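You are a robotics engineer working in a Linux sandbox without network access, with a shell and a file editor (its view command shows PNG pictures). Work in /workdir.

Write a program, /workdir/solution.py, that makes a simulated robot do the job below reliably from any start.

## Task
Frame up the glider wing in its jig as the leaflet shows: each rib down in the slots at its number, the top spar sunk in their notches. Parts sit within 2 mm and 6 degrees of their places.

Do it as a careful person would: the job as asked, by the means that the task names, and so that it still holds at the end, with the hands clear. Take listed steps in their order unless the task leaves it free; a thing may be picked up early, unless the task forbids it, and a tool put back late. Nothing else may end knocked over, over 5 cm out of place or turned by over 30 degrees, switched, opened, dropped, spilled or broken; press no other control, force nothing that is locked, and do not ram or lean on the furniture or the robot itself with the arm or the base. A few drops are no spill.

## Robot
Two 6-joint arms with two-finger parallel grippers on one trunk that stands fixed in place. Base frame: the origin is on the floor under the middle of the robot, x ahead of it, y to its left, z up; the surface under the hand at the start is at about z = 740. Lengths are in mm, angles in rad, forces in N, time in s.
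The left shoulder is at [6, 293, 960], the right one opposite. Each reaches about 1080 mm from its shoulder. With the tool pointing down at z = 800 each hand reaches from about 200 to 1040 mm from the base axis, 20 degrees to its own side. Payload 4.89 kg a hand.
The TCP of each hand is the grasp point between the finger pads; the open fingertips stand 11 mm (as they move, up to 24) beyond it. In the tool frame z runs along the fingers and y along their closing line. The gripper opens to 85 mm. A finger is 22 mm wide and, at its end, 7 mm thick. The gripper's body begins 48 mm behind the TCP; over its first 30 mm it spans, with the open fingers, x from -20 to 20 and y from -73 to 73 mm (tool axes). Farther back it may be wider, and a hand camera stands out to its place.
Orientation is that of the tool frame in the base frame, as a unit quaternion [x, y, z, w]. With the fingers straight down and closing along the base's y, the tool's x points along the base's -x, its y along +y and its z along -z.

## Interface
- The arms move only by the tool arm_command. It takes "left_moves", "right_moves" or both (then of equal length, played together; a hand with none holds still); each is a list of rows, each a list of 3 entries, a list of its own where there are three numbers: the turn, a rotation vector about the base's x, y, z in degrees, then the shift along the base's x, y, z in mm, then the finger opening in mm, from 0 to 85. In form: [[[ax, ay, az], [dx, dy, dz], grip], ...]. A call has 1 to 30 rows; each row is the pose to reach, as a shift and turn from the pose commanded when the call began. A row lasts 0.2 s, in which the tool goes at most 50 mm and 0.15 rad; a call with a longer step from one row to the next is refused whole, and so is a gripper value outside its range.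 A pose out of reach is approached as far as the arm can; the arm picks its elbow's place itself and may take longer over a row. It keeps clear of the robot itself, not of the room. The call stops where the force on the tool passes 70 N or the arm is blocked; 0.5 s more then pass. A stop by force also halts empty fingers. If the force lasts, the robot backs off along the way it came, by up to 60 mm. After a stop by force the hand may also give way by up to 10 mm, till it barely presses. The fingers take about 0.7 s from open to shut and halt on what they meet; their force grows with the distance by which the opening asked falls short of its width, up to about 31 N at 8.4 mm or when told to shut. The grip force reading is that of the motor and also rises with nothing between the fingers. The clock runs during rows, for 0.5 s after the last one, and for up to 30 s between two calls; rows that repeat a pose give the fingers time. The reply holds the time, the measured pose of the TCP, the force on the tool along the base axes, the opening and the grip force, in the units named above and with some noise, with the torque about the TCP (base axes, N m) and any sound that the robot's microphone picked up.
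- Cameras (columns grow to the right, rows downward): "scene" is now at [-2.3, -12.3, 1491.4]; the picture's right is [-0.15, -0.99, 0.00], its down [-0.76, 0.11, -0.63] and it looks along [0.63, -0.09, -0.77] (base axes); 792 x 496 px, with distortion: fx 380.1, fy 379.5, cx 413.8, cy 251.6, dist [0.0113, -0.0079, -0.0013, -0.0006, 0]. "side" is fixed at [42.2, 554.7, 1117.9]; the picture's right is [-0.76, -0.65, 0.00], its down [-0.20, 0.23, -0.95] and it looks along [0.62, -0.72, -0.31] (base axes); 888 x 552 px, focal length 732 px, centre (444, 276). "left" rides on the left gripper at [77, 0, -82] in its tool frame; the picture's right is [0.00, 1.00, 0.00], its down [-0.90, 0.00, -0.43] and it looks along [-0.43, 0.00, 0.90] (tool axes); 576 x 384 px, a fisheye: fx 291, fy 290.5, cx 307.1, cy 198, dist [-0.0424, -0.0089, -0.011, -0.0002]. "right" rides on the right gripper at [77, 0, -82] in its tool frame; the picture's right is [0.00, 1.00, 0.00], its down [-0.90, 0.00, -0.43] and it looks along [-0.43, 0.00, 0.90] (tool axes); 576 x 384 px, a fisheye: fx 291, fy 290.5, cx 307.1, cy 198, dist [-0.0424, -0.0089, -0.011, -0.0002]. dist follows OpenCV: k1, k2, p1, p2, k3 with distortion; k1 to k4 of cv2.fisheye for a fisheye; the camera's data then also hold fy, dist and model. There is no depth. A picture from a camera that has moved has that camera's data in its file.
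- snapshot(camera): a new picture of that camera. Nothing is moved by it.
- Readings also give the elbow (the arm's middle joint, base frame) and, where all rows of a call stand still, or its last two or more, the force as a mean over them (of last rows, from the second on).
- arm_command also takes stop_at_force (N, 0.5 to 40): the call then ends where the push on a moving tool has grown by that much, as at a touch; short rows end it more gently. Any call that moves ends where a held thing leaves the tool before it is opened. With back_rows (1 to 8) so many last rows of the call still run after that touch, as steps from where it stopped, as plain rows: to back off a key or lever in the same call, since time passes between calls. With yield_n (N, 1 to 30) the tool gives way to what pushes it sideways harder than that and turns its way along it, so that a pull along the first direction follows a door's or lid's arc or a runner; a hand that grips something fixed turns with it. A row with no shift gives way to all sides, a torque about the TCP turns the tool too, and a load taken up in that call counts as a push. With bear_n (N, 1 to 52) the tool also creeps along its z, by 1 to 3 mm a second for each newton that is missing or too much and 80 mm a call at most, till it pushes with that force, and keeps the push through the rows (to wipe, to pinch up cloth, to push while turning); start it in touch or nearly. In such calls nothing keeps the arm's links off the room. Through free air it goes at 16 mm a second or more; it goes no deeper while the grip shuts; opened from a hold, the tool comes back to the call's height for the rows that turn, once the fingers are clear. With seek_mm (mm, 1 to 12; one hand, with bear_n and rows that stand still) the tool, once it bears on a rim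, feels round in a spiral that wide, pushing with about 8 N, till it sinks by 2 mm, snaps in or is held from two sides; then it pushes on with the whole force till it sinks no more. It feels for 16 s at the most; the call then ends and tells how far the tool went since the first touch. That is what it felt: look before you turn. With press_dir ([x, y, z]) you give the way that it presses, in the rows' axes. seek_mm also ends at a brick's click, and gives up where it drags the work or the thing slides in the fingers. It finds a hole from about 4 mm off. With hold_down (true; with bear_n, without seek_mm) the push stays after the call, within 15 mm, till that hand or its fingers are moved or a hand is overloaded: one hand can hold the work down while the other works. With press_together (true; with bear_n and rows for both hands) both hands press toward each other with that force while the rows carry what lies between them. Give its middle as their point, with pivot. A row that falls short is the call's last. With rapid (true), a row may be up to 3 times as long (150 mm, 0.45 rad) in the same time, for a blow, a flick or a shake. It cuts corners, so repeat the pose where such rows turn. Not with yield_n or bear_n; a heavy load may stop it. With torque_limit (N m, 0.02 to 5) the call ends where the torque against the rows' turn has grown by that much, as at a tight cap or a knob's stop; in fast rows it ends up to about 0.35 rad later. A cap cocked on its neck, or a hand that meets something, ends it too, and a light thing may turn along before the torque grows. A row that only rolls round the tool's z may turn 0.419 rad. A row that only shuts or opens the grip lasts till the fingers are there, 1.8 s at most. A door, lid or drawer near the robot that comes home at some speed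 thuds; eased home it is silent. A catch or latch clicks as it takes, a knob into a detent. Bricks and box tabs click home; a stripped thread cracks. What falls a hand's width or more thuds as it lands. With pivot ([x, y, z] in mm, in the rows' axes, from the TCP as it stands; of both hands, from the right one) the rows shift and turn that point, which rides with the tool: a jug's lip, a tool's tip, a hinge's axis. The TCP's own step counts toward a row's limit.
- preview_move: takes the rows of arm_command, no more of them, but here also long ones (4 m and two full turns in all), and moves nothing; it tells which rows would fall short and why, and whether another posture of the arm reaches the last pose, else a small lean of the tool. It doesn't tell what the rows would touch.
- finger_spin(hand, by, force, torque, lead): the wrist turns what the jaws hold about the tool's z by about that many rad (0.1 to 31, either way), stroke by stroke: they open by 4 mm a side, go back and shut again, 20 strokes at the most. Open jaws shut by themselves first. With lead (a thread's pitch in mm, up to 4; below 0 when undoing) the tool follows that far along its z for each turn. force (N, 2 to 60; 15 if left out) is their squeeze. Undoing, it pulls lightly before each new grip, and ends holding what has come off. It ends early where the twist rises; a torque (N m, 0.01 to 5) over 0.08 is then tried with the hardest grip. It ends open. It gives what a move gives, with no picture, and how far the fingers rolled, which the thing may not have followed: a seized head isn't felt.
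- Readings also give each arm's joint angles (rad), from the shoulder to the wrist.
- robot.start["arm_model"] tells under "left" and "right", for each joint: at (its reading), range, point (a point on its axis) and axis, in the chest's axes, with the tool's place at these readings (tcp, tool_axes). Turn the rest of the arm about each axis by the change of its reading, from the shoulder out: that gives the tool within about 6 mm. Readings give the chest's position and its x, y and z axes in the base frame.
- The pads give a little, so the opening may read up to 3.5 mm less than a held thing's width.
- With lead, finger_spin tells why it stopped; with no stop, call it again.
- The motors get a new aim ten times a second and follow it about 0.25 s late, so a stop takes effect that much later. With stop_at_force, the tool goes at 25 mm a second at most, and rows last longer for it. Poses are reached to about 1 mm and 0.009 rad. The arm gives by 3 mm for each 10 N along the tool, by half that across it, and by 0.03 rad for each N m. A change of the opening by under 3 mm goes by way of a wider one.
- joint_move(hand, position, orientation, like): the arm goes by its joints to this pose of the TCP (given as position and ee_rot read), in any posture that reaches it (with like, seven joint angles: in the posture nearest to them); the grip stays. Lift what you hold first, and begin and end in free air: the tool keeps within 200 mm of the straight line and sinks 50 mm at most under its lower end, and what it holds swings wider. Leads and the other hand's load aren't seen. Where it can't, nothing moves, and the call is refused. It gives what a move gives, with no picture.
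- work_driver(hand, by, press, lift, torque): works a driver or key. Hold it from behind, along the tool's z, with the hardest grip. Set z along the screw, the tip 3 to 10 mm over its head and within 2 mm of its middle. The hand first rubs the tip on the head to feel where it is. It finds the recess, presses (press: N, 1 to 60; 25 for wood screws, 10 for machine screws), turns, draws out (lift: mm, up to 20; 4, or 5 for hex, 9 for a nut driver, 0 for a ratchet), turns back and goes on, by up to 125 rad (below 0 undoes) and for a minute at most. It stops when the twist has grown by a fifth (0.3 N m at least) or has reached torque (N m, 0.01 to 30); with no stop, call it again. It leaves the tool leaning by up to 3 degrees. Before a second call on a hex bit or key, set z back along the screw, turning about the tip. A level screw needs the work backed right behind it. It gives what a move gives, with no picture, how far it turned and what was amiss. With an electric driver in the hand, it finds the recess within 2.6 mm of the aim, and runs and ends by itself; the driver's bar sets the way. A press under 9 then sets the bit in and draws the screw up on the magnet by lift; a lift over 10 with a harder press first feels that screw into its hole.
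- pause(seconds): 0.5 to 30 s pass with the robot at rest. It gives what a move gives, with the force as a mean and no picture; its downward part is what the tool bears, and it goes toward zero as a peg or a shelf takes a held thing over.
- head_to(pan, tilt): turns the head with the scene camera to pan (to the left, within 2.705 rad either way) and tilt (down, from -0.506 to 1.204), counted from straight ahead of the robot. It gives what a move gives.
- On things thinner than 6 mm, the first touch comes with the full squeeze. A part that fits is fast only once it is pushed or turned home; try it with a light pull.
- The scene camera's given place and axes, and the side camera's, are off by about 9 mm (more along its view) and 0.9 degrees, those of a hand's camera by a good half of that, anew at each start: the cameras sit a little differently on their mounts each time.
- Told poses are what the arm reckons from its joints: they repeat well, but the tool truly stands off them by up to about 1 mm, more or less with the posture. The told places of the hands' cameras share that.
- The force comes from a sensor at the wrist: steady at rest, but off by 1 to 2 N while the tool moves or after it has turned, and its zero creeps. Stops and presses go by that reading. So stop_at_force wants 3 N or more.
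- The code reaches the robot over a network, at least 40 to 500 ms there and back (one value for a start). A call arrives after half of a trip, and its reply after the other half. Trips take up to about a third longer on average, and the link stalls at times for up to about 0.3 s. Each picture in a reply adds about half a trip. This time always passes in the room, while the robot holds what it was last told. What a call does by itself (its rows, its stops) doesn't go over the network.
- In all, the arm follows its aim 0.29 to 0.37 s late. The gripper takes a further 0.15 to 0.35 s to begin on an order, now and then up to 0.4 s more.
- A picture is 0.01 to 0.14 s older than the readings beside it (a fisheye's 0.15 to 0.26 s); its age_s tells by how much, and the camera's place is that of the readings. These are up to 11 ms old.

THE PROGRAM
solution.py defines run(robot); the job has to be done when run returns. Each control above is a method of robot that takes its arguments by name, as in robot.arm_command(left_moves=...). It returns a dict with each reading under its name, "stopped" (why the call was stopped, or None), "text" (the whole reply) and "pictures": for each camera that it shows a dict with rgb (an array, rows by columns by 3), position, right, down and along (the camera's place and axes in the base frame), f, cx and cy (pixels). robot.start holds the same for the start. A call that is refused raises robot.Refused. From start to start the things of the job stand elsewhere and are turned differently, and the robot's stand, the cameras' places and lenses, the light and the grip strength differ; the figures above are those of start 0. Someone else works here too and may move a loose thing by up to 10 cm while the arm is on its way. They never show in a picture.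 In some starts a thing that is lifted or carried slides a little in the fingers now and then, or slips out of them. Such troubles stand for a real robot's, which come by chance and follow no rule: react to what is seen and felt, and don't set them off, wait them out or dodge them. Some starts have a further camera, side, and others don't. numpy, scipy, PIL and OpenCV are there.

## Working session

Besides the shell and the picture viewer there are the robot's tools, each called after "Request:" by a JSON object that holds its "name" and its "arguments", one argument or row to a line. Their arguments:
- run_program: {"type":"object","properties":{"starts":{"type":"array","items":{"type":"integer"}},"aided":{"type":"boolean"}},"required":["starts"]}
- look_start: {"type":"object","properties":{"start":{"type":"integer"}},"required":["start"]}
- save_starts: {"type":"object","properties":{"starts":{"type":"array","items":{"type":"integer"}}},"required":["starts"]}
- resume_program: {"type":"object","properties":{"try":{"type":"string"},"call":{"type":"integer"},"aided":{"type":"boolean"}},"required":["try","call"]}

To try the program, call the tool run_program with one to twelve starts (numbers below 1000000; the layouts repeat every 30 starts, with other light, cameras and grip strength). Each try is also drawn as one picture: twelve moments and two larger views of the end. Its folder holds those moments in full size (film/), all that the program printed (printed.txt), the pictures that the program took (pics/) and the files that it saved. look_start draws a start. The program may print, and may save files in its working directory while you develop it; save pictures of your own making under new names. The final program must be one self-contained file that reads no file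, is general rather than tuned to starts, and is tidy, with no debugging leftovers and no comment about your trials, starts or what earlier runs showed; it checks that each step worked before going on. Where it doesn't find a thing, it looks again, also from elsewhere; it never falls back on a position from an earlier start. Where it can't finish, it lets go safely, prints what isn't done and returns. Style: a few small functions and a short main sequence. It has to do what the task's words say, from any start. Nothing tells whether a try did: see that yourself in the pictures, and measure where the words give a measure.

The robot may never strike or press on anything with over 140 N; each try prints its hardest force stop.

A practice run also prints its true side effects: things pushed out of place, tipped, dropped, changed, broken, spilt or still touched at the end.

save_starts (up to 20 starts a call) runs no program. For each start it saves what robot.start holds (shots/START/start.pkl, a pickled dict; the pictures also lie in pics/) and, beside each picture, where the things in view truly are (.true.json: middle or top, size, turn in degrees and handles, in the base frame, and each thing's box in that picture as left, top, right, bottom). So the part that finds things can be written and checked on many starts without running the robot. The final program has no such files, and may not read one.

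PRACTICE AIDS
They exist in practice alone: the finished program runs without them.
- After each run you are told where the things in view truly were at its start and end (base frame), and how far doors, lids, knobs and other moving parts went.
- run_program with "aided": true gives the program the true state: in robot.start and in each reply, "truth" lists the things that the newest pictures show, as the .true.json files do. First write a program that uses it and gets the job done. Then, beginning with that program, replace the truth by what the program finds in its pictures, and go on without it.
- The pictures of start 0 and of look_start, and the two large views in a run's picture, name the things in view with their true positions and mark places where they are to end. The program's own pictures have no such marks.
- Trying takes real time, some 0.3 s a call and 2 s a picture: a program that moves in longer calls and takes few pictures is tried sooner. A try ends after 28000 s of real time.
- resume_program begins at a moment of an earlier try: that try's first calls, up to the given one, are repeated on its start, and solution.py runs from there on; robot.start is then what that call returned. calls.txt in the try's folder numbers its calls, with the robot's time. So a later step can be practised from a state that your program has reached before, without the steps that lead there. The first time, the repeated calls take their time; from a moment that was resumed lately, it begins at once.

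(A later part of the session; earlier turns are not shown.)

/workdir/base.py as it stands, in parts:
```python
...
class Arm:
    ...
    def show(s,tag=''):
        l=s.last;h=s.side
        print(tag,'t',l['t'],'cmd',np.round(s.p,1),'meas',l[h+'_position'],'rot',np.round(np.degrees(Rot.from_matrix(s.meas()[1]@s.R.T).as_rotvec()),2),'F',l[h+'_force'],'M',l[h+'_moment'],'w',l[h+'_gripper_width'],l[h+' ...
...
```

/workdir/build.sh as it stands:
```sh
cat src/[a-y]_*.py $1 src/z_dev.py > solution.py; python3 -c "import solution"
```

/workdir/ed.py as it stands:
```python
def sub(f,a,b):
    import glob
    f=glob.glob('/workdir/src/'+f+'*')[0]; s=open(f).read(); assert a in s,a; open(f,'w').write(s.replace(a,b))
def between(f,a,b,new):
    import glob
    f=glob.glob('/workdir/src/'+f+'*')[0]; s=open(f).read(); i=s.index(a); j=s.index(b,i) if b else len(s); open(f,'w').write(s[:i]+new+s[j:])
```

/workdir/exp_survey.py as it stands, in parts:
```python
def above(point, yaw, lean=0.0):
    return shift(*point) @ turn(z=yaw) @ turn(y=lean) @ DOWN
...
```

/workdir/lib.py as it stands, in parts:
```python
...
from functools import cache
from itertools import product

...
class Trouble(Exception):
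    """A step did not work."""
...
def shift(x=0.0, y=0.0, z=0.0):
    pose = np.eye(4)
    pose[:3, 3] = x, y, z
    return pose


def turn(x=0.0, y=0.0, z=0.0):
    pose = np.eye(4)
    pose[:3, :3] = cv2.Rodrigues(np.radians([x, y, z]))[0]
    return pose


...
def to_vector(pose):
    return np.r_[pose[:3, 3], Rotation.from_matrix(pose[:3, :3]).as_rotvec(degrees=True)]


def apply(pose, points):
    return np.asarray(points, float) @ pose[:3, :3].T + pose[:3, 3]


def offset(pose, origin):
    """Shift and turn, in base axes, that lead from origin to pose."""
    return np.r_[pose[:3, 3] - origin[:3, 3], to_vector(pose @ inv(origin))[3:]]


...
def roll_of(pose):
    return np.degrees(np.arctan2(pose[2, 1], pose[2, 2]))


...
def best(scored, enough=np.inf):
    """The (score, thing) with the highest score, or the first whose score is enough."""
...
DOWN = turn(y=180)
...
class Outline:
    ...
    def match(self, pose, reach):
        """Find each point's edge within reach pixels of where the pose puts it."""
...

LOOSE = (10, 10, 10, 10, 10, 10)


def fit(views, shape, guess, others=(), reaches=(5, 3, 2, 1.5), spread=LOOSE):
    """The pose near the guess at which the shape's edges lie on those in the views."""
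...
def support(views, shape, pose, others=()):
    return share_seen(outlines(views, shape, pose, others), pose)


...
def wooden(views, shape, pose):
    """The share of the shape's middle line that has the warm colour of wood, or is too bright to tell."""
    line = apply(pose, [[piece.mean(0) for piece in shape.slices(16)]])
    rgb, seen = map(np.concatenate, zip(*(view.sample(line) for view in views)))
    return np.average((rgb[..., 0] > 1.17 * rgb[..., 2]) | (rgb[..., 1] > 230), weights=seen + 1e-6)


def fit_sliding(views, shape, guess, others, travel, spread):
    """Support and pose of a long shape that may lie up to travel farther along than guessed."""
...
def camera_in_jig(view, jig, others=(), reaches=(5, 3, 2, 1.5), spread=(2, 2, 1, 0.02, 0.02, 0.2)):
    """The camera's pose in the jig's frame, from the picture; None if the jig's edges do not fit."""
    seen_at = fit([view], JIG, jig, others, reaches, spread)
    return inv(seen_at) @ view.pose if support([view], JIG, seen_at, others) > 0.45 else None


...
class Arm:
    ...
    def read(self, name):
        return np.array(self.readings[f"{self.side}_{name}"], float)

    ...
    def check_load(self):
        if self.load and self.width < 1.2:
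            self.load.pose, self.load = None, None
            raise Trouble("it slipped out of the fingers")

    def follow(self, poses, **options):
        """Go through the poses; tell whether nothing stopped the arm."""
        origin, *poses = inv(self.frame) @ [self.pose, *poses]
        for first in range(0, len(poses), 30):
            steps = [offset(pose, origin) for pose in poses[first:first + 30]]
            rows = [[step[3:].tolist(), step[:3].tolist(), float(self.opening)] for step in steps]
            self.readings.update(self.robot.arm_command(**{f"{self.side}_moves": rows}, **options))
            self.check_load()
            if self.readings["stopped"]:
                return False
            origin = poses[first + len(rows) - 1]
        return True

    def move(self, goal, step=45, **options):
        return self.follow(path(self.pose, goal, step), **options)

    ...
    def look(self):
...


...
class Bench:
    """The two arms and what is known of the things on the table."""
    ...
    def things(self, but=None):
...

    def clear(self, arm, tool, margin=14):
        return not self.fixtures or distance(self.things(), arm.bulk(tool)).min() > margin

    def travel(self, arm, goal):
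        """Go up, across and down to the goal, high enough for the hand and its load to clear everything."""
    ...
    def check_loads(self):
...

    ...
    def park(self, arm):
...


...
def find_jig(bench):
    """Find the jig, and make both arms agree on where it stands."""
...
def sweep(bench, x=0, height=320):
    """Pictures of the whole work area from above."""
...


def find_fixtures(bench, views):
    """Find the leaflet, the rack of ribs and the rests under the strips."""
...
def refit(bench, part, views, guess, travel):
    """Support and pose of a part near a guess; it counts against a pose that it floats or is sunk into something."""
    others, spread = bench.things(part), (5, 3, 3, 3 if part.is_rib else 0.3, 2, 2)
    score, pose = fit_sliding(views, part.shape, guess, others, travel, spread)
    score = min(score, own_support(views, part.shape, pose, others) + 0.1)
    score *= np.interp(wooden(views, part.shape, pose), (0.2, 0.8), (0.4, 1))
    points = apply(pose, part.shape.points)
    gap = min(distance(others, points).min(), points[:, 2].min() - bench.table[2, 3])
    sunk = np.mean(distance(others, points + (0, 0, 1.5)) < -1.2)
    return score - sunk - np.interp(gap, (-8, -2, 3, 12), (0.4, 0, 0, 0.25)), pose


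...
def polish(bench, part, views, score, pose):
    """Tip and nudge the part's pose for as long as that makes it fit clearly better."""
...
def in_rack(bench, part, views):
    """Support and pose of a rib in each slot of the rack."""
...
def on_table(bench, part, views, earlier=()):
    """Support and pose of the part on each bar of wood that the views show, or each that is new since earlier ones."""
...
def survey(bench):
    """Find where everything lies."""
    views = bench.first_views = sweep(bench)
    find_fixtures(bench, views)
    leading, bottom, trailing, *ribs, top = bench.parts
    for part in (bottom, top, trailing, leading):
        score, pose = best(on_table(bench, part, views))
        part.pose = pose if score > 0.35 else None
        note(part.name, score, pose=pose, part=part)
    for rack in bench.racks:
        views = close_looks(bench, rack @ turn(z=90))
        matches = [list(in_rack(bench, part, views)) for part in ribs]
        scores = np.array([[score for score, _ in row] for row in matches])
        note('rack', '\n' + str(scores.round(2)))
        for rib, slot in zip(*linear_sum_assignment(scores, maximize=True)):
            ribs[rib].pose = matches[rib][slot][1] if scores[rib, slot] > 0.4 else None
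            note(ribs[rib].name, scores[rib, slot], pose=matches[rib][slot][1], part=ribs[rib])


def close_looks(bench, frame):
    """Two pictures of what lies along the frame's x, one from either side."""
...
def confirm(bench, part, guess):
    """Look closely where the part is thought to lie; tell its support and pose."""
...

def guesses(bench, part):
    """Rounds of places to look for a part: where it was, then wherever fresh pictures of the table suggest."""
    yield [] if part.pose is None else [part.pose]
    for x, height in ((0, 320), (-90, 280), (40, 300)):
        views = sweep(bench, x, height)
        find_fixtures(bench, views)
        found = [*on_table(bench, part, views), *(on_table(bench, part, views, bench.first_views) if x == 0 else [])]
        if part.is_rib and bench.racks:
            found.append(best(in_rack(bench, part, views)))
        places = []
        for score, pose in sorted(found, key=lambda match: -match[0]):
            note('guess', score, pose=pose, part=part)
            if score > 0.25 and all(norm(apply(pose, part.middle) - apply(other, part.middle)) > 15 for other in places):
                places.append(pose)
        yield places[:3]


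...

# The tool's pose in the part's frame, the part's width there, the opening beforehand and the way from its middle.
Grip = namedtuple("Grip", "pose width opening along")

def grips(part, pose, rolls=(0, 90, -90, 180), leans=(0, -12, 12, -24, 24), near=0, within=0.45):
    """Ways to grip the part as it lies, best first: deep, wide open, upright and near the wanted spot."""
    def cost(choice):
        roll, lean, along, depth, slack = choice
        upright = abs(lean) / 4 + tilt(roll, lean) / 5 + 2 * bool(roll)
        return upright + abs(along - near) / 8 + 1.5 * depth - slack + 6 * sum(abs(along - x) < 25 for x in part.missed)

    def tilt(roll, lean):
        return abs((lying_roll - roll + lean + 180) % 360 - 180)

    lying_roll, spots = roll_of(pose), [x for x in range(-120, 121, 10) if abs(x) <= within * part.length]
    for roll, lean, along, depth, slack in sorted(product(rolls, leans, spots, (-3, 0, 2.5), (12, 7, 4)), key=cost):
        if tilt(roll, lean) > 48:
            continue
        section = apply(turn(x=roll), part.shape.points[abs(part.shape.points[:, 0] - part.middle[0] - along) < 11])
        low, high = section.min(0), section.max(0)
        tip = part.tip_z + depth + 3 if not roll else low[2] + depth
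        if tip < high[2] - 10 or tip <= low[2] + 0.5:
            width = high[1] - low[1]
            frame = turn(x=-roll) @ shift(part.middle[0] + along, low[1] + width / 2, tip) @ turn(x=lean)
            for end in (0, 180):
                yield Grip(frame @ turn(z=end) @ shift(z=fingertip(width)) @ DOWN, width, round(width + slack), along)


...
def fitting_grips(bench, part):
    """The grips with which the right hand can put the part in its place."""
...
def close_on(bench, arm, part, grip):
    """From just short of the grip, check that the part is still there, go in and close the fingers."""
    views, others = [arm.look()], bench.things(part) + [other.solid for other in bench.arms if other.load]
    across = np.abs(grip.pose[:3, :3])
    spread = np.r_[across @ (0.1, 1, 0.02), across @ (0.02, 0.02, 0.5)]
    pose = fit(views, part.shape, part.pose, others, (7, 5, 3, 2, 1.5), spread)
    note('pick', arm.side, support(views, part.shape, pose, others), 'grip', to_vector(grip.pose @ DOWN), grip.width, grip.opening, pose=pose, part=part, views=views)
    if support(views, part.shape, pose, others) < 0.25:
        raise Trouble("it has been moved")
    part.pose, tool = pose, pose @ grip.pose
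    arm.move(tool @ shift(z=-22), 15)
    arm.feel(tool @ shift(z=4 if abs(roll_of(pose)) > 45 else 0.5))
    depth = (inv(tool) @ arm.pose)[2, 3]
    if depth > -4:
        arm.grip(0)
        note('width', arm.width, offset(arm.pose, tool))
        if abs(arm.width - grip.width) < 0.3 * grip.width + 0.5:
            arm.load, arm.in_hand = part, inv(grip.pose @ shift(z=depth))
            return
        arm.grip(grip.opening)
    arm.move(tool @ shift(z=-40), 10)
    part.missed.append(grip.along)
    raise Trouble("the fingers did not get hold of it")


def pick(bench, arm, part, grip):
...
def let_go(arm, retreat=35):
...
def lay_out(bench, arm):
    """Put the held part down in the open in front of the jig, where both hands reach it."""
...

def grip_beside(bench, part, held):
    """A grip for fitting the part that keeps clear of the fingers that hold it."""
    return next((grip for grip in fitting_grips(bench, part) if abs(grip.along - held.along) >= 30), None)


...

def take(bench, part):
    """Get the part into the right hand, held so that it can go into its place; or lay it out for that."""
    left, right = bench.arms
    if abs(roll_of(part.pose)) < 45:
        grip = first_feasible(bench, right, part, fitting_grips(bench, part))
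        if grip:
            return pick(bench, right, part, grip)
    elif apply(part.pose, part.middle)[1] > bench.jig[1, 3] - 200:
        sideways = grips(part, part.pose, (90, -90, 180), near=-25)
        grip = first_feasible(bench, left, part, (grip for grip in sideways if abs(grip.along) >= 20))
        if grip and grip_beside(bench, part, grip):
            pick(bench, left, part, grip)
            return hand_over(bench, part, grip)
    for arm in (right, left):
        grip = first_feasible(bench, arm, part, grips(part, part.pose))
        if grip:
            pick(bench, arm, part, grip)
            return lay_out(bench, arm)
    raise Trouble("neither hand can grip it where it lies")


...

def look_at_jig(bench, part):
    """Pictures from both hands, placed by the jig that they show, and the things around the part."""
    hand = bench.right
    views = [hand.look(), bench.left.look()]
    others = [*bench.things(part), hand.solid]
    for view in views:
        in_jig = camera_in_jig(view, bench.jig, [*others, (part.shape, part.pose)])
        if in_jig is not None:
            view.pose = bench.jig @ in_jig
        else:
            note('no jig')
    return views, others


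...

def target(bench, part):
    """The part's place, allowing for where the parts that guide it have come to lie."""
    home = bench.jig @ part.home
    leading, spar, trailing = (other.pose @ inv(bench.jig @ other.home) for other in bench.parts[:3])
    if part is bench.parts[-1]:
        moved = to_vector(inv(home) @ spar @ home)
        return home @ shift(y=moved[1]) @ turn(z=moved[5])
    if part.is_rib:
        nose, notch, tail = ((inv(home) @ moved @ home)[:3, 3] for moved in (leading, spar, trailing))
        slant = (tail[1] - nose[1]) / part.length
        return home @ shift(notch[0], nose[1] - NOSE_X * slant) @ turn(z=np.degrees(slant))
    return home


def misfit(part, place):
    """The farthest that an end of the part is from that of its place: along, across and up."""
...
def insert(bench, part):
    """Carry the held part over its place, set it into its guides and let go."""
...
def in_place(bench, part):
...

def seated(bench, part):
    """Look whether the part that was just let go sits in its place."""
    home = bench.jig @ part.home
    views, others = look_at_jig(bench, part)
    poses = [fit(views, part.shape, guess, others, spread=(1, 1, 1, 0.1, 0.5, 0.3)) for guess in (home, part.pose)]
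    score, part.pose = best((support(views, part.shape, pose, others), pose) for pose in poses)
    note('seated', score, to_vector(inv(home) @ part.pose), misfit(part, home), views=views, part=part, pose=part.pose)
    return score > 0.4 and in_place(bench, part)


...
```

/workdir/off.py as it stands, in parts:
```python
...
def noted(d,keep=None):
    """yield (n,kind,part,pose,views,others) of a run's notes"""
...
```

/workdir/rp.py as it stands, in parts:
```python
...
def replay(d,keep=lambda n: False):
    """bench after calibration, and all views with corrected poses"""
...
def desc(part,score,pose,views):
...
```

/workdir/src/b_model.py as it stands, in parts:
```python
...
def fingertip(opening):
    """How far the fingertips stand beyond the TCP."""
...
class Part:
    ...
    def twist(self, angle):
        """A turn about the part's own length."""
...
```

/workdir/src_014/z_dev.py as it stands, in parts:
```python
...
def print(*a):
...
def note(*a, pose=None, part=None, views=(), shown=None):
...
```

View /workdir/runs/016_start69/film.png

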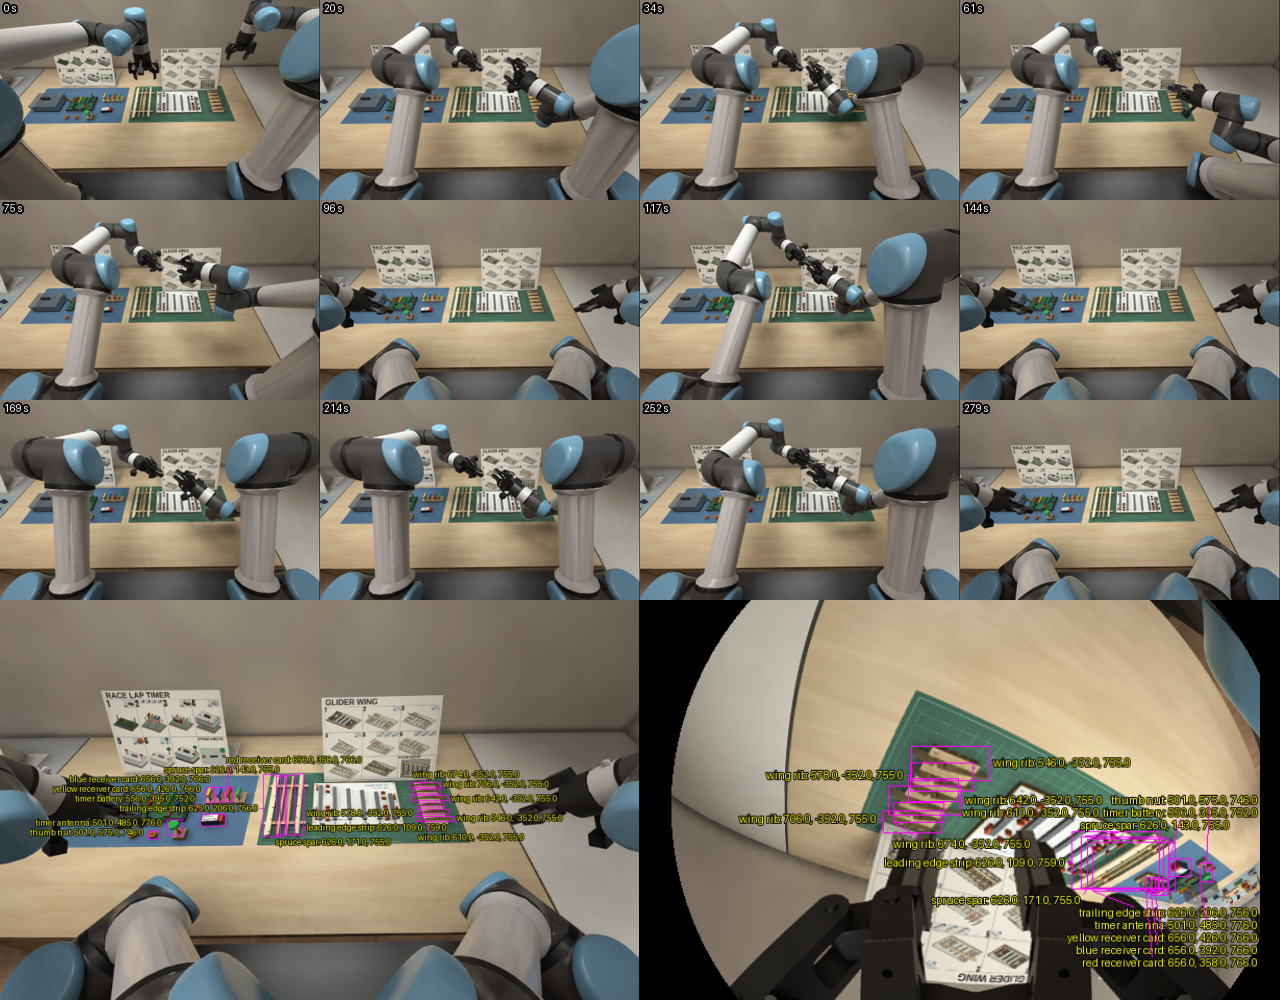

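```bash
cd /workdir && python3 - <<'E'
from ed import *
sub('e_bench','''    def clear(self''','''    def around(self, part):
        """The things around a part, among them a hand that holds it."""
        return self.things(part) + [arm.solid for arm in self.arms if arm.load is part]

    def clear(self''')
sub('e_bench','''    others, spread = bench.things(part), (5''','''    others, spread = bench.around(part), (5''')
between('e_bench','def guesses(','','''def shortlist(part, found):
    """The best few of the poses found, one for each place."""
    places = []
    for score, pose in sorted(found, key=lambda match: -match[0]):
        note('guess', score, pose=pose, part=part)
        if score > 0.25 and all(norm(apply(pose, part.middle) - apply(other, part.middle)) > 15 for other in places):
            places.append(pose)
    return places[:3]


def guesses(bench, part):
    """Rounds of places to look for a part: where it was, then wherever fresh pictures of the table suggest."""
    yield [] if part.pose is None else [part.pose]
    for x, height in ((0, 320), (-90, 280), (40, 300)):
        views = sweep(bench, x, height)
        find_fixtures(bench, views)
        for other in bench.parts[bench.parts.index(part) + 1:]:
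            if other.pose is not None and fit_sliding(views, other.shape, other.pose, bench.things(other), 0, TIGHT)[0] < 0.3:
                other.pose = None
        racked = [best(in_rack(bench, part, views))] if part.is_rib and bench.racks else []
        if x == 0:
            yield shortlist(part, [*on_table(bench, part, views, bench.first_views), *racked])
        yield shortlist(part, [*on_table(bench, part, views), *racked])


def locate(bench, part):
    """Find the part; the longer the search has taken, the less clearly it needs to show."""
    found = 0, None
    for needed, places in zip((0.55, 0.52, 0.47, 0.42, 0.36), guesses(bench, part)):
        found = best([found, best((confirm(bench, part, place) for place in places), 0.6)])
        if found[0] > needed:
            part.pose = found[1]
            return
    part.pose = None
    raise Trouble("it is not to be seen")


''')
sub('e_bench','score, pose = best(on_table(bench, part, views))','score, pose = best(on_table(bench, part, views), 0.65)')
sub('c_zfit','LOOSE = (10, 10, 10, 10, 10, 10)','LOOSE = (10, 10, 10, 10, 10, 10)\nTIGHT = (1, 1, 1, 0.1, 0.5, 0.3)')
sub('a_geom','from itertools import product','from itertools import chain, product')

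between('f_work','# The tool\'s pose in','def grips(','''# The tool's pose in the part's frame before and after the fingers have squared the part,
# the part's width there, the opening beforehand and the way from the part's middle.
Grip = namedtuple("Grip", "pose squared width opening along")


''')
sub('f_work','''low[1] + width / 2, tip) @ turn(x=lean)
            for end in (0, 180):
                yield Grip(frame @ turn(z=end) @ shift(z=fingertip(width)) @ DOWN, width, round(width + slack), along)''','''low[1] + width / 2, tip)
            for end in (0, 180):
                tool = turn(z=end) @ shift(z=fingertip(width)) @ DOWN
                yield Grip(frame @ turn(x=lean) @ tool, frame @ tool, width, round(width + slack), along)''')
sub('f_work','''[arm.look()], bench.things(part) + [other.solid for other in bench.arms if other.load]''','[arm.look()], bench.around(part)')
sub('f_work','inv(grip.pose @ shift(z=depth))','inv(grip.squared @ shift(z=depth))')
between('f_work','def grip_beside(','def take(','''def grip_beside(bench, part, along):
    """A grip for fitting the part that keeps clear of fingers that hold it this far from its middle."""
    return next((grip for grip in fitting_grips(bench, part) if abs(grip.along - along) > 28), None)


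def offer(bench, part):
    """Hold the part out to the right hand and measure it with that hand's camera; tell whether it is turned as meant."""
    left, right = bench.arms
    roll = roll_of(DOWN @ left.in_hand)
    frame = shift(np.interp(abs(roll), (90, 180), (450, 580)), -20, 1020) @ turn(z=-45 if roll > 0 else 135) @ turn(x=roll / 2)
    bench.park(right)
    bench.travel(left, frame @ shift(*-part.middle) @ inv(left.in_hand))
    note('present', roll, offset(left.pose @ left.in_hand @ shift(*part.middle), frame), left.read('joint angles'))
    views, right.opening = [], 85
    for side in (-45, 45):
        bench.travel(right, frame @ shift(0, side, 135) @ DOWN)
        views.append(right.look())
    left.check_load()
    twisted = (left.pose @ left.in_hand @ part.twist(angle) for angle in (0, -25, 25, -50, 50, -75, 75))
    found = best((refit(bench, part, views, guess, 20) for guess in twisted), 0.65)
    score, part.pose = polish(bench, part, views, *found)
    note('offered', score, to_vector(inv(left.pose @ left.in_hand) @ part.pose), pose=part.pose, part=part, views=views)
    if score < 0.35:
        raise Trouble("it cannot be made out in the fingers")
    left.in_hand = inv(left.pose) @ part.pose
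    return norm(offset(part.pose, frame)[3:]) < 15


def hand_over(bench, part):
    """Pass a part that lay on its side or back from the left hand to the right, which grips it from above."""
    left, right = bench.arms
    offered = offer(bench, part) or offer(bench, part)
    grip = grip_beside(bench, part, apply(inv(left.in_hand), (0, 0, 15))[0] - part.middle[0])
    if not (offered and grip):
        raise Trouble("it cannot be passed to the other hand")
    right.opening = grip.opening + 8
    try:
        right.move(part.pose @ grip.pose @ shift(z=-45), 25)
        close_on(bench, right, part, grip._replace(opening=right.opening))
        note('taken', right.read('joint angles'), right.read('force'))
        let_go(left, 100)
    finally:
        right.move(right.pose @ shift(z=-80), 25)
    bench.park(left)


''')
sub('f_work','''        if grip and grip_beside(bench, part, grip):
            pick(bench, left, part, grip)
            return hand_over(bench, part, grip)''','''        if grip and grip_beside(bench, part, grip.along):
            pick(bench, left, part, grip)
            return hand_over(bench, part)''')
sub('f_work','''shift(z=4 if abs(roll_of(pose)) > 45 else 0.5))''','''shift(z=4 if abs(roll_of(grip.squared @ DOWN)) > 45 else 0.5))''')
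between('f_work','def look_at_jig(','def target(','''def place_by_jig(bench, views, others):
    """Correct the views' camera poses by the jig that they show."""
    for view in views:
        in_jig = camera_in_jig(view, bench.jig, others)
        if in_jig is not None:
            view.pose = bench.jig @ in_jig
        else:
            note('no jig')
    return views


def look_at_jig(bench, part):
    """Pictures from both hands, and the things around the part."""
    others = [*bench.things(part), bench.right.solid]
    return place_by_jig(bench, [bench.right.look(), bench.left.look()], [*others, (part.shape, part.pose)]), others


def watch(bench, part):
    """Measure where the held part is; it may have slid or tipped in the fingers."""
    hand = bench.right
    hand.check_load()
    part.pose = hand.pose @ hand.in_hand
    views, others = look_at_jig(bench, part)
    tool = views[0].pose @ views[0].hand[1]

    def slid(pitch, drop):
        guess = tool @ shift(z=18 + drop) @ turn(y=pitch) @ shift(z=-18) @ hand.in_hand
        score, pose = fit_sliding(views, part.shape, guess, others, 16, (3, 0.4, 2, 0.02, 2, 0.15))
        return score - (0.1 if pitch or drop else 0.03), pose

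    stayed = fit(views, part.shape, tool @ hand.in_hand, others, (2.5, 2, 1.5), (0.5, 0.4, 0.5, 0.02, 0.5, 0.15))
    near = best([(support(views, part.shape, stayed, others), stayed), slid(0, 0)])
    score, part.pose = best(chain([near], (slid(*way) for way in product((0, -7, 7, -15, 15), (-4, 4)))), 0.4)
    note('watch', score, 'home', to_vector(inv(bench.jig @ part.home) @ part.pose), 'slid', to_vector(inv(tool @ hand.in_hand) @ part.pose), views=views, part=part, shown=part.pose)
    if score < 0.22:
        raise Trouble("it cannot be made out in the fingers")
    hand.in_hand = inv(tool) @ part.pose


''')
between('f_work','def seated(','','''def seated(bench, part, views, others):
    """Whether the views show the part in its place."""
    home = bench.jig @ part.home
    poses = [fit(views, part.shape, guess, others, reaches, TIGHT)
             for guess, reaches in ((home, (2.5, 2, 1.5)), (part.pose, (5, 3, 2, 1.5)))]
    score, part.pose = best((support(views, part.shape, pose, others), pose) for pose in poses)
    note('seated' if len(views) == 2 else 'inspected', score, to_vector(inv(home) @ part.pose), misfit(part, home), views=views, part=part, pose=part.pose)
    return score > 0.4 and in_place(bench, part)


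def empty_hands(bench):
    bench.check_loads()
    for arm in bench.arms:
        if arm.load:
            lay_out(bench, arm)


def install(bench, part):
    """Find the part and fit it, starting afresh whenever a step goes wrong."""
    for _ in range(10):
        try:
            empty_hands(bench)
            locate(bench, part)
            if in_place(bench, part):
                return
            take(bench, part)
            if bench.right.load:
                insert(bench, part)
                if seated(bench, part, *look_at_jig(bench, part)):
                    return
        except Trouble as trouble:
            print(f"{part.name}: {trouble}")
            if 'to be seen' in str(trouble): break
    raise Trouble(f"the {part.name} could not be fitted")


def astray(bench, parts):
    """Look the frame over from four sides; tell which of these parts do not sit in their places."""
    middle = bench.jig @ shift(20)
    views = place_by_jig(bench, close_looks(bench, middle) + close_looks(bench, middle @ turn(z=90)), bench.things())
    return [part for part in parts if not seated(bench, part, views, bench.things(part))]


def build(bench):
    """Fit the strips, the ribs and the top spar, and go over the frame after each of these stages."""
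    for first, last in ((0, 3), (3, 9), (9, 10)):
        for part in bench.parts[first:last]:
            install(bench, part)
        for part in astray(bench, bench.parts[:last]):
            install(bench, part)


def withdraw(bench):
    """Put down whatever is held and take both hands away from the work."""
    for step in (empty_hands, lambda bench: bench.park(bench.left), lambda bench: bench.park(bench.right)):
        try:
            step(bench)
        except Trouble as trouble:
            print(f"While withdrawing: {trouble}")


def run(robot):
    bench = Bench(robot)
    try:
        find_jig(bench)
        survey(bench)
        build(bench)
    except Trouble as trouble:
        missing = ", ".join(part.name for part in bench.parts if not in_place(bench, part))
        print(f"Stopped: {trouble}. Not in place: {missing}.")
    withdraw(bench)


''')
sub('d_arm','''            self.readings.update(self.robot.arm_command(**{f"{self.side}_moves": rows}, **options))
''','''            try:
                self.readings.update(self.robot.arm_command(**{f"{self.side}_moves": rows}, **options))
            except self.robot.Refused as refusal:
                raise Trouble(f"a move was refused ({refusal})") from refusal
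''')
E
sh build.sh
cat > t24.py <<'E'
from rp import *
for d in sys.argv[1:]:
    b,V,log=replay(d); del V,log; out=[]
    for n,kind,part,pose,views,others in noted('runs/'+d.replace('_','_start')):
        if kind!='confirm' or not desc(part,0,pose,views).startswith('TRUE'): continue
        b.fixtures=others; s,p=refit(b, part, views, pose, 30)
        out.append(f"{part.name[0]+part.name[-1]}:{s:.2f}/{support(views,part.shape,p,others):.2f}/{wooden(views,part.shape,p):.1f}")
    print(d,*out,flush=True)
E
export OMP_NUM_THREADS=1; python3 -c "import off"; python3 t24.py 013_72 013_74 013_86 013_62 013_66 013_82
```

```text
013_72 le:0.54/0.54/1.0 br:0.61/0.61/1.0 te:0.71/0.71/1.0 r1:0.70/0.70/1.0 r2:0.77/0.77/1.0 r3:0.75/0.75/1.0 r4:0.70/0.70/0.9 r5:0.75/0.75/1.0 r6:0.76/0.76/0.9 tr:0.67/0.67/1.0
013_74 le:0.49/0.49/1.0 le:0.45/0.45/1.0 le:0.51/0.51/1.0 le:0.49/0.49/1.0 le:0.48/0.48/1.0 le:0.44/0.44/1.0 le:0.53/0.53/1.0 le:0.44/0.44/1.0 le:0.50/0.50/1.0 br:0.70/0.70/1.0 br:0.54/0.73/1.0 te:0.76/0.76/1.0 r1:0.71/0.71/1.0 r2:0.68/0.68/1.0 r3:0.68/0.68/1.0 r4:0.74/0.74/1.0 r5:0.71/0.71/1.0 r6:0.62/0.62/1.0 tr:0.72/0.72/1.0
013_86 le:0.58/0.58/1.0 br:0.72/0.74/1.0 te:0.83/0.83/1.0 r1:0.83/0.83/1.0 r2:0.86/0.86/1.0 r3:0.85/0.85/1.0 r4:0.84/0.84/0.9 r5:0.85/0.85/0.9 r6:0.82/0.82/0.9 r6:0.83/0.84/1.0 r6:0.50/0.50/1.0
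013_62 le:0.78/0.78/1.0 br:0.72/0.72/1.0 te:0.77/0.77/1.0 r1:0.77/0.77/1.0 r2:0.71/0.71/1.0 r3:0.75/0.75/1.0 r4:0.78/0.78/1.0 r5:0.74/0.74/1.0 r6:0.70/0.70/1.0 r6:0.68/0.68/1.0 tr:0.53/0.53/1.0
013_66 le:0.76/0.76/1.0 br:0.61/0.61/1.0 te:0.73/0.73/1.0 r1:0.64/0.64/1.0 r2:0.67/0.67/1.0 r3:0.64/0.64/1.0 r3:0.58/0.75/1.0 r4:0.61/0.61/1.0 r5:0.68/0.68/0.9 r6:0.64/0.64/1.0 r6:0.73/0.73/1.0 r6:0.72/0.72/1.0 tr:0.58/0.58/1.0 tr:0.59/0.66/1.0
013_82 le:0.75/0.76/1.0 le:0.72/0.72/1.0 br:0.67/0.67/1.0 te:0.77/0.77/1.0 r1:0.82/0.82/1.0 r2:0.77/0.77/1.0 r3:0.78/0.78/1.0 r4:0.79/0.79/1.0 r5:0.79/0.79/1.0 r6:0.78/0.78/1.0 r6:0.73/0.73/1.0 tr:0.70/0.70/1.0
```

```bash
cd /workdir && ls && wc -l src/*.py solution.py && cat build.sh
```

```text
Cs6.pkl
EL.npy
EL2.npy
ba.py
base.py
build.sh
cal7.pkl
cal8.pkl
cases
cs.py
e1.py
e2.py
e3.py
e4.py
ed.py
edge.py
exp.py
exp_drop.py
exp_ho.py
exp_survey.py
fitjig.py
fitparts.py
geo.py
lay.py
lib.py
mdl.py
mkcases.py
mont.py
mv.py
nn.sh
o0
o1
off.py
pics
q.py
r.py
rp.py
runs
sh.py
sheet.py
shots
solution.py
src
src_012
src_014
st.py
start0
summ.py
summ.txt
t1.py
t10.py
t11.py
t12.py
t13.py
t14.py
t15.py
t16.py
t17.py
t18.py
t19.py
t2.py
t20.py
t21.py
t22.py
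t23.py
t24.py
t3.py
t4.py
t5.py
t6.py
t7.py
t8.py
t9.py
z.py
    85 src/a_geom.py
   181 src/b_model.py
   158 src/c_see.py
   186 src/c_zfit.py
    16 src/c_zz.py
   105 src/d_arm.py
   290 src/e_bench.py
   361 src/f_work.py
    47 src/z_dev.py
  1429 solution.py
  2858 total
cat src/[a-y]_*.py $1 src/z_dev.py > solution.py; python3 -c "import solution"
```

```bash
cd /workdir && cat src/a_geom.py src/b_model.py
```

```text
"""Frame up the glider wing: leading edge, bottom spar, trailing edge, ribs 1 to 6, top spar.

The right hand does the work; the left hand's camera watches each part over the jig.
Things are located by fitting the edges of solid models to the hands' pictures.
Poses are 4 x 4 matrices, lengths are in mm and angles in degrees.
"""
from collections import namedtuple
from functools import cache
from itertools import chain, product

import cv2
import numpy as np
from numpy.linalg import inv, norm
from scipy import ndimage
from scipy.optimize import least_squares, linear_sum_assignment
from scipy.spatial import ConvexHull
from scipy.spatial.transform import Rotation

TABLE_Z = 740.0


class Trouble(Exception):
    """A step did not work."""


# ---------------------------------------------------------------- poses

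def shift(x=0.0, y=0.0, z=0.0):
    pose = np.eye(4)
    pose[:3, 3] = x, y, z
    return pose


def turn(x=0.0, y=0.0, z=0.0):
    pose = np.eye(4)
    pose[:3, :3] = cv2.Rodrigues(np.radians([x, y, z]))[0]
    return pose


def from_vector(vector):
    return shift(*vector[:3]) @ turn(*vector[3:])


def to_vector(pose):
    return np.r_[pose[:3, 3], Rotation.from_matrix(pose[:3, :3]).as_rotvec(degrees=True)]


def apply(pose, points):
    return np.asarray(points, float) @ pose[:3, :3].T + pose[:3, 3]


def offset(pose, origin):
    """Shift and turn, in base axes, that lead from origin to pose."""
    return np.r_[pose[:3, 3] - origin[:3, 3], to_vector(pose @ inv(origin))[3:]]


def heading(pose):
    return np.degrees(np.arctan2(pose[1, 0], pose[0, 0]))


def roll_of(pose):
    return np.degrees(np.arctan2(pose[2, 1], pose[2, 2]))


def levelled(pose):
    return shift(*pose[:3, 3]) @ turn(z=heading(pose))


def unit(vectors):
    return vectors / (norm(vectors, axis=-1, keepdims=True) + 1e-12)


def best(scored, enough=np.inf):
    """The (score, thing) with the highest score, or the first whose score is enough."""
    top = -np.inf, None
    for item in scored:
        top = item if item[0] > top[0] else top
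        if top[0] > enough:
            break
    return top


DOWN = turn(y=180)


# ---------------------------------------------------------------- solid models

# Rough colours of faces that look up and of faces that look sideways.
MAT = ((60, 100, 82), (60, 100, 82))
PAPER = ((215, 215, 215), (85, 70, 45))
SHIM = ((105, 108, 115), (42, 42, 44))
RED = ((195, 88, 58), (95, 38, 22))
BALSA = ((215, 198, 165), (112, 96, 70))
SPRUCE = ((205, 168, 110), (110, 85, 48))
PLY = ((190, 162, 122), (80, 64, 42))
BURNT = ((112, 88, 66), (65, 48, 35))
BLACK = ((35, 35, 35), (30, 30, 30))


class Shape:
    """A union of convex solids, each given as (colours, corners), with points along its edges."""

    def __init__(self, solids, spacing=3.0, flanks=None):
        self.solids = solids
        self.corners = np.concatenate([corners for _, corners in solids])
        hulls = [ConvexHull(corners) for _, corners in solids]
        self.planes = [np.unique(hull.equations.round(5) + 0.0, axis=0) for hull in hulls]
        self.paints = [np.array([flanks if flanks and abs(plane[1]) > 0.9 else colours for plane in planes])
                       for (colours, _), planes in zip(solids, self.planes)]
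        self.bounds = np.c_[np.r_[np.eye(3), -np.eye(3)], np.r_[-self.corners.max(0), self.corners.min(0)]]
        samples = np.array([sample for hull in hulls for sample in edge_samples(hull, spacing)])
        points, tangents, first, second = samples.transpose(1, 0, 2)
        outer, inner = self.distance(points + 0.05 * (first + second)) > 0, False
        for face, other in ((first, second), (second, first)):
            onward = 0.1 * unit(other - face * (face * other).sum(1, keepdims=True))
            outer &= self.distance(points + onward - 0.05 * face) > 0
            inner |= (self.distance(points + 0.1 * face + onward) < 0) & (self.distance(points + 0.1 * face - onward) > 0)
        self.points, self.tangents = points[outer | inner], tangents[outer | inner]

    def slices(self, count):
        return np.array_split(self.points[self.points[:, 0].argsort()], count)

    def distance(self, points):
        """A lower bound of each point's distance from the shape, negative inside."""
        return np.min([(planes[:, :3] @ points.T + planes[:, 3:]).max(0) for planes in self.planes], axis=0)


def edge_samples(hull, spacing):
    """Yield point, direction and the two faces' normals along the edges of a convex solid."""
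    normals = hull.equations[:, :3]
    for a, neighbours in enumerate(hull.neighbors):
        for b in neighbours:
            if a < b and normals[a] @ normals[b] < 0.99999:
                start, end = hull.points[np.intersect1d(hull.simplices[a], hull.simplices[b])]
                length = norm(end - start)
                count = max(round(length / spacing), min(int(length / 1.7), 4))
                for share in np.arange(1, count + 1) / (count + 1):
                    yield start + share * (end - start), (end - start) / length, normals[a], normals[b]


def box(xs, ys, zs):
    return np.array([[x, y, z] for x in xs for y in ys for z in zs], float)


def red_block(x, y, half_x, half_y, top, angle=0.0):
    corners = np.r_[box((-half_x, half_x), (-half_y, half_y), (-8, top - 1.5)),
                    box((1.5 - half_x, half_x - 1.5), (1.5 - half_y, half_y - 1.5), (top,))]
    return RED, apply(shift(x, y) @ turn(z=angle), corners)


# The jig's frame: origin in the middle of the spar's bed, x to the trailing edge, y to rib 1.
STATIONS = 125.0 - 50.0 * np.arange(6)
TAPER = 0.18
SWEEP = np.degrees(np.arctan(TAPER))
BED_HEIGHT = 20.0


def jig_shape():
    solids = [(PAPER, box((-64.6, 128.4), (-151.5, 151.5), (-BED_HEIGHT, -8)))]
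    solids += [(SHIM, box((-47, 88.5 + TAPER * y), (y - 7, y + 7), (-8, 0))) for y in STATIONS]
    for y in (-100, 100):
        solids += [red_block(x, y, 3, 7, top) for x, top in ((-47.5, 7), (-27.5, 7), (-6.5, 5), (6.5, 5))]
        solids += [red_block(x + TAPER * y, y, 3, 7, 5, -SWEEP) for x in (62, 88.9)]
        solids += [red_block(x, 1.3875 * y, half, 3.25, top)
                   for x, half, top in ((-37.5, 7.5, 7), (0, 4, 5), (75.5 + 0.247 * y, 11, 5))]
    return Shape(solids)


def fingertip(opening):
    """How far the fingertips stand beyond the TCP."""
    return np.sqrt(57.15 ** 2 - (opening / 2 - 4.9) ** 2) - 32.7


@cache
def gripper_shape(opening):
    half, tip = opening / 2, fingertip(opening)
    linkage = [(half + 1, tip - 37), (half + 13, tip - 37), (half + 31, tip - 47), (69, -72), (69, -92), (6, -80)]
    finger = [box((-11, 11), (half, half + 7.5), (tip - 38, tip)),
              box((-8, 8), (half + 7, half + 14), (tip - 38, tip - 6)),
              np.array([[x, y, z] for x in (-19.5, 19.5) for y, z in linkage])]
    body = [box((-40, 40), (-42, 42), (-240, -64)), box((40, 105), (-20, 20), (-135, -92))]
    return Shape([(BLACK, corners) for corners in finger + [c * [1, -1, 1] for c in finger] + body], spacing=5)


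def prism(profile, xs):
    return np.array([[x, y, z] for x in xs for y, z in profile], float)


def slotted_strip(body, slot_end, slot_mouth):
    """Solids of a strip along x; its profile is given as (y, z) points."""
    (y0, z0), (y1, z1) = slot_end, slot_mouth
    solids = [prism([*body, slot_end, (y0, 0)], (-135, 135))]
    for high, low in zip([135, *(STATIONS - 1.7)], [*(STATIONS + 1.7), -135]):
        solids.append(np.r_[prism([(y0, 0), (y1, 0), (y1, z1 - 1), (y0, z0 - 1)], (low, high)),
                            prism([slot_end, slot_mouth], (low + 1, high - 1))])
    return solids


def leading_edge_shape():
    nose = [(-5.6, 0), (-6.5, 4), (-5.1, 7), (-2.6, 10.1)]
    return Shape([(BALSA, corners) for corners in slotted_strip(nose, (1.7, 12.4), (6.6, 14.6))])


def trailing_edge_shape():
    solids = slotted_strip([(10, 0), (10, 2)], (-4.2, 6), (-10.1, 7.4))
    return Shape([(BALSA, apply(turn(z=SWEEP), c - np.outer(c[:, 0], [0, TAPER, 0]))) for c in solids])


NOSE_X = -35.7


def rib_shape(length):
    tail = NOSE_X + length
    back = [(tail * share, z) for share, z in ((0.2, 19.8), (0.4, 17.4), (0.7, 12.3), (1, 6))]
    outlines = ([(NOSE_X, 0), (NOSE_X, 12.7), (-24, 17.3), (-13, 20.2), (-3.3, 21), (-3.3, 0)],
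                [(-3.3, 6.3), (-3.3, 15), (3.3, 15), (3.3, 6.3)], [(3.3, 0), (3.3, 21), *back, (tail, 0)])
    return Shape([(BURNT, prism(outline, (-1.5, 1.5))[:, [1, 0, 2]]) for outline in outlines], 2.0, flanks=BALSA)


JIG = jig_shape()
RESTS = Shape([(PLY, box((x - 6, x + 6), (-72, 72), (-12, 0))) for x in (-85, 85)]
              + [(PLY, box((-79, 79), (-8, 8), (-12, -9)))])
RACK_SLOTS = np.arange(-80, 81, 32)
RACK = Shape([(PLY, box(xs, (-38, 38), (-10, 0))) for xs in zip([-98, *RACK_SLOTS + 1.9], [*RACK_SLOTS - 1.9, 98])]
             + [(BURNT, box((-98, 98), (-38, 38), (-10, -6)))])
LEAFLET = Shape([((PAPER[0], PAPER[0]), apply(turn(y=27), box((0, 2), (-210, 210), (0, 297))))], spacing=6)
SPAR = Shape([(SPRUCE, box((-135, 135), (-3, 3), (0, 6)))])


class Part:
    """A piece of the wing: x runs along it, y across its width, z up from its underside."""

    def __init__(self, name, shape, width, home, entry, tip_z, rolls):
        self.name, self.shape, self.width = name, shape, width
        self.home = home  # its place in the jig
        self.entry = entry  # how far over that place its guides begin
        self.tip_z = tip_z  # how far down on it the fingertips reach
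        self.rolls = rolls  # the turns about its length in which it can lie
        self.is_rib = name.startswith("rib")
        self.length = np.ptp(shape.corners[:, 0])
        self.middle = (shape.corners.min(0) + shape.corners.max(0)) / 2
        self.pose = None
        self.missed = []  # the spots along it at which a grip has failed

    def twist(self, angle):
        """A turn about the part's own length."""
        return shift(*self.middle) @ turn(x=angle) @ shift(*-self.middle)

    def rolled(self, roll):
        """The pose in which the part lies on the plane z = 0 with its middle over the origin."""
        corners = apply(turn(x=roll), self.shape.corners)
        low, high = corners.min(0), corners.max(0)
        return shift(*-(low + high)[:2] / 2, -low[2]) @ turn(x=roll)


def wing_parts():
    """The parts in the leaflet's order."""
    spanwise = turn(z=-90)
    return [Part("leading edge", leading_edge_shape(), 13, shift(-37.5) @ spanwise, 7, -2.5, (0, -90, 153, 135, 105, 50, -45, -140)),
            Part("bottom spar", SPAR, 6, spanwise, 5, -2.5, (0, 45)),
            Part("trailing edge", trailing_edge_shape(), 19.7, shift(75.5) @ turn(z=-SWEEP) @ spanwise, 5, -4, (0, 165)),
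            *[Part(f"rib {k + 1}", rib_shape(128.7 - 9 * k), 3, shift(0, y), 14.6, 8.5, (90, -90, 45, -45, 0))
              for k, y in enumerate(STATIONS)],
            Part("top spar", SPAR, 6, shift(z=15) @ spanwise, 6, -2.5, (0, 45))]
```

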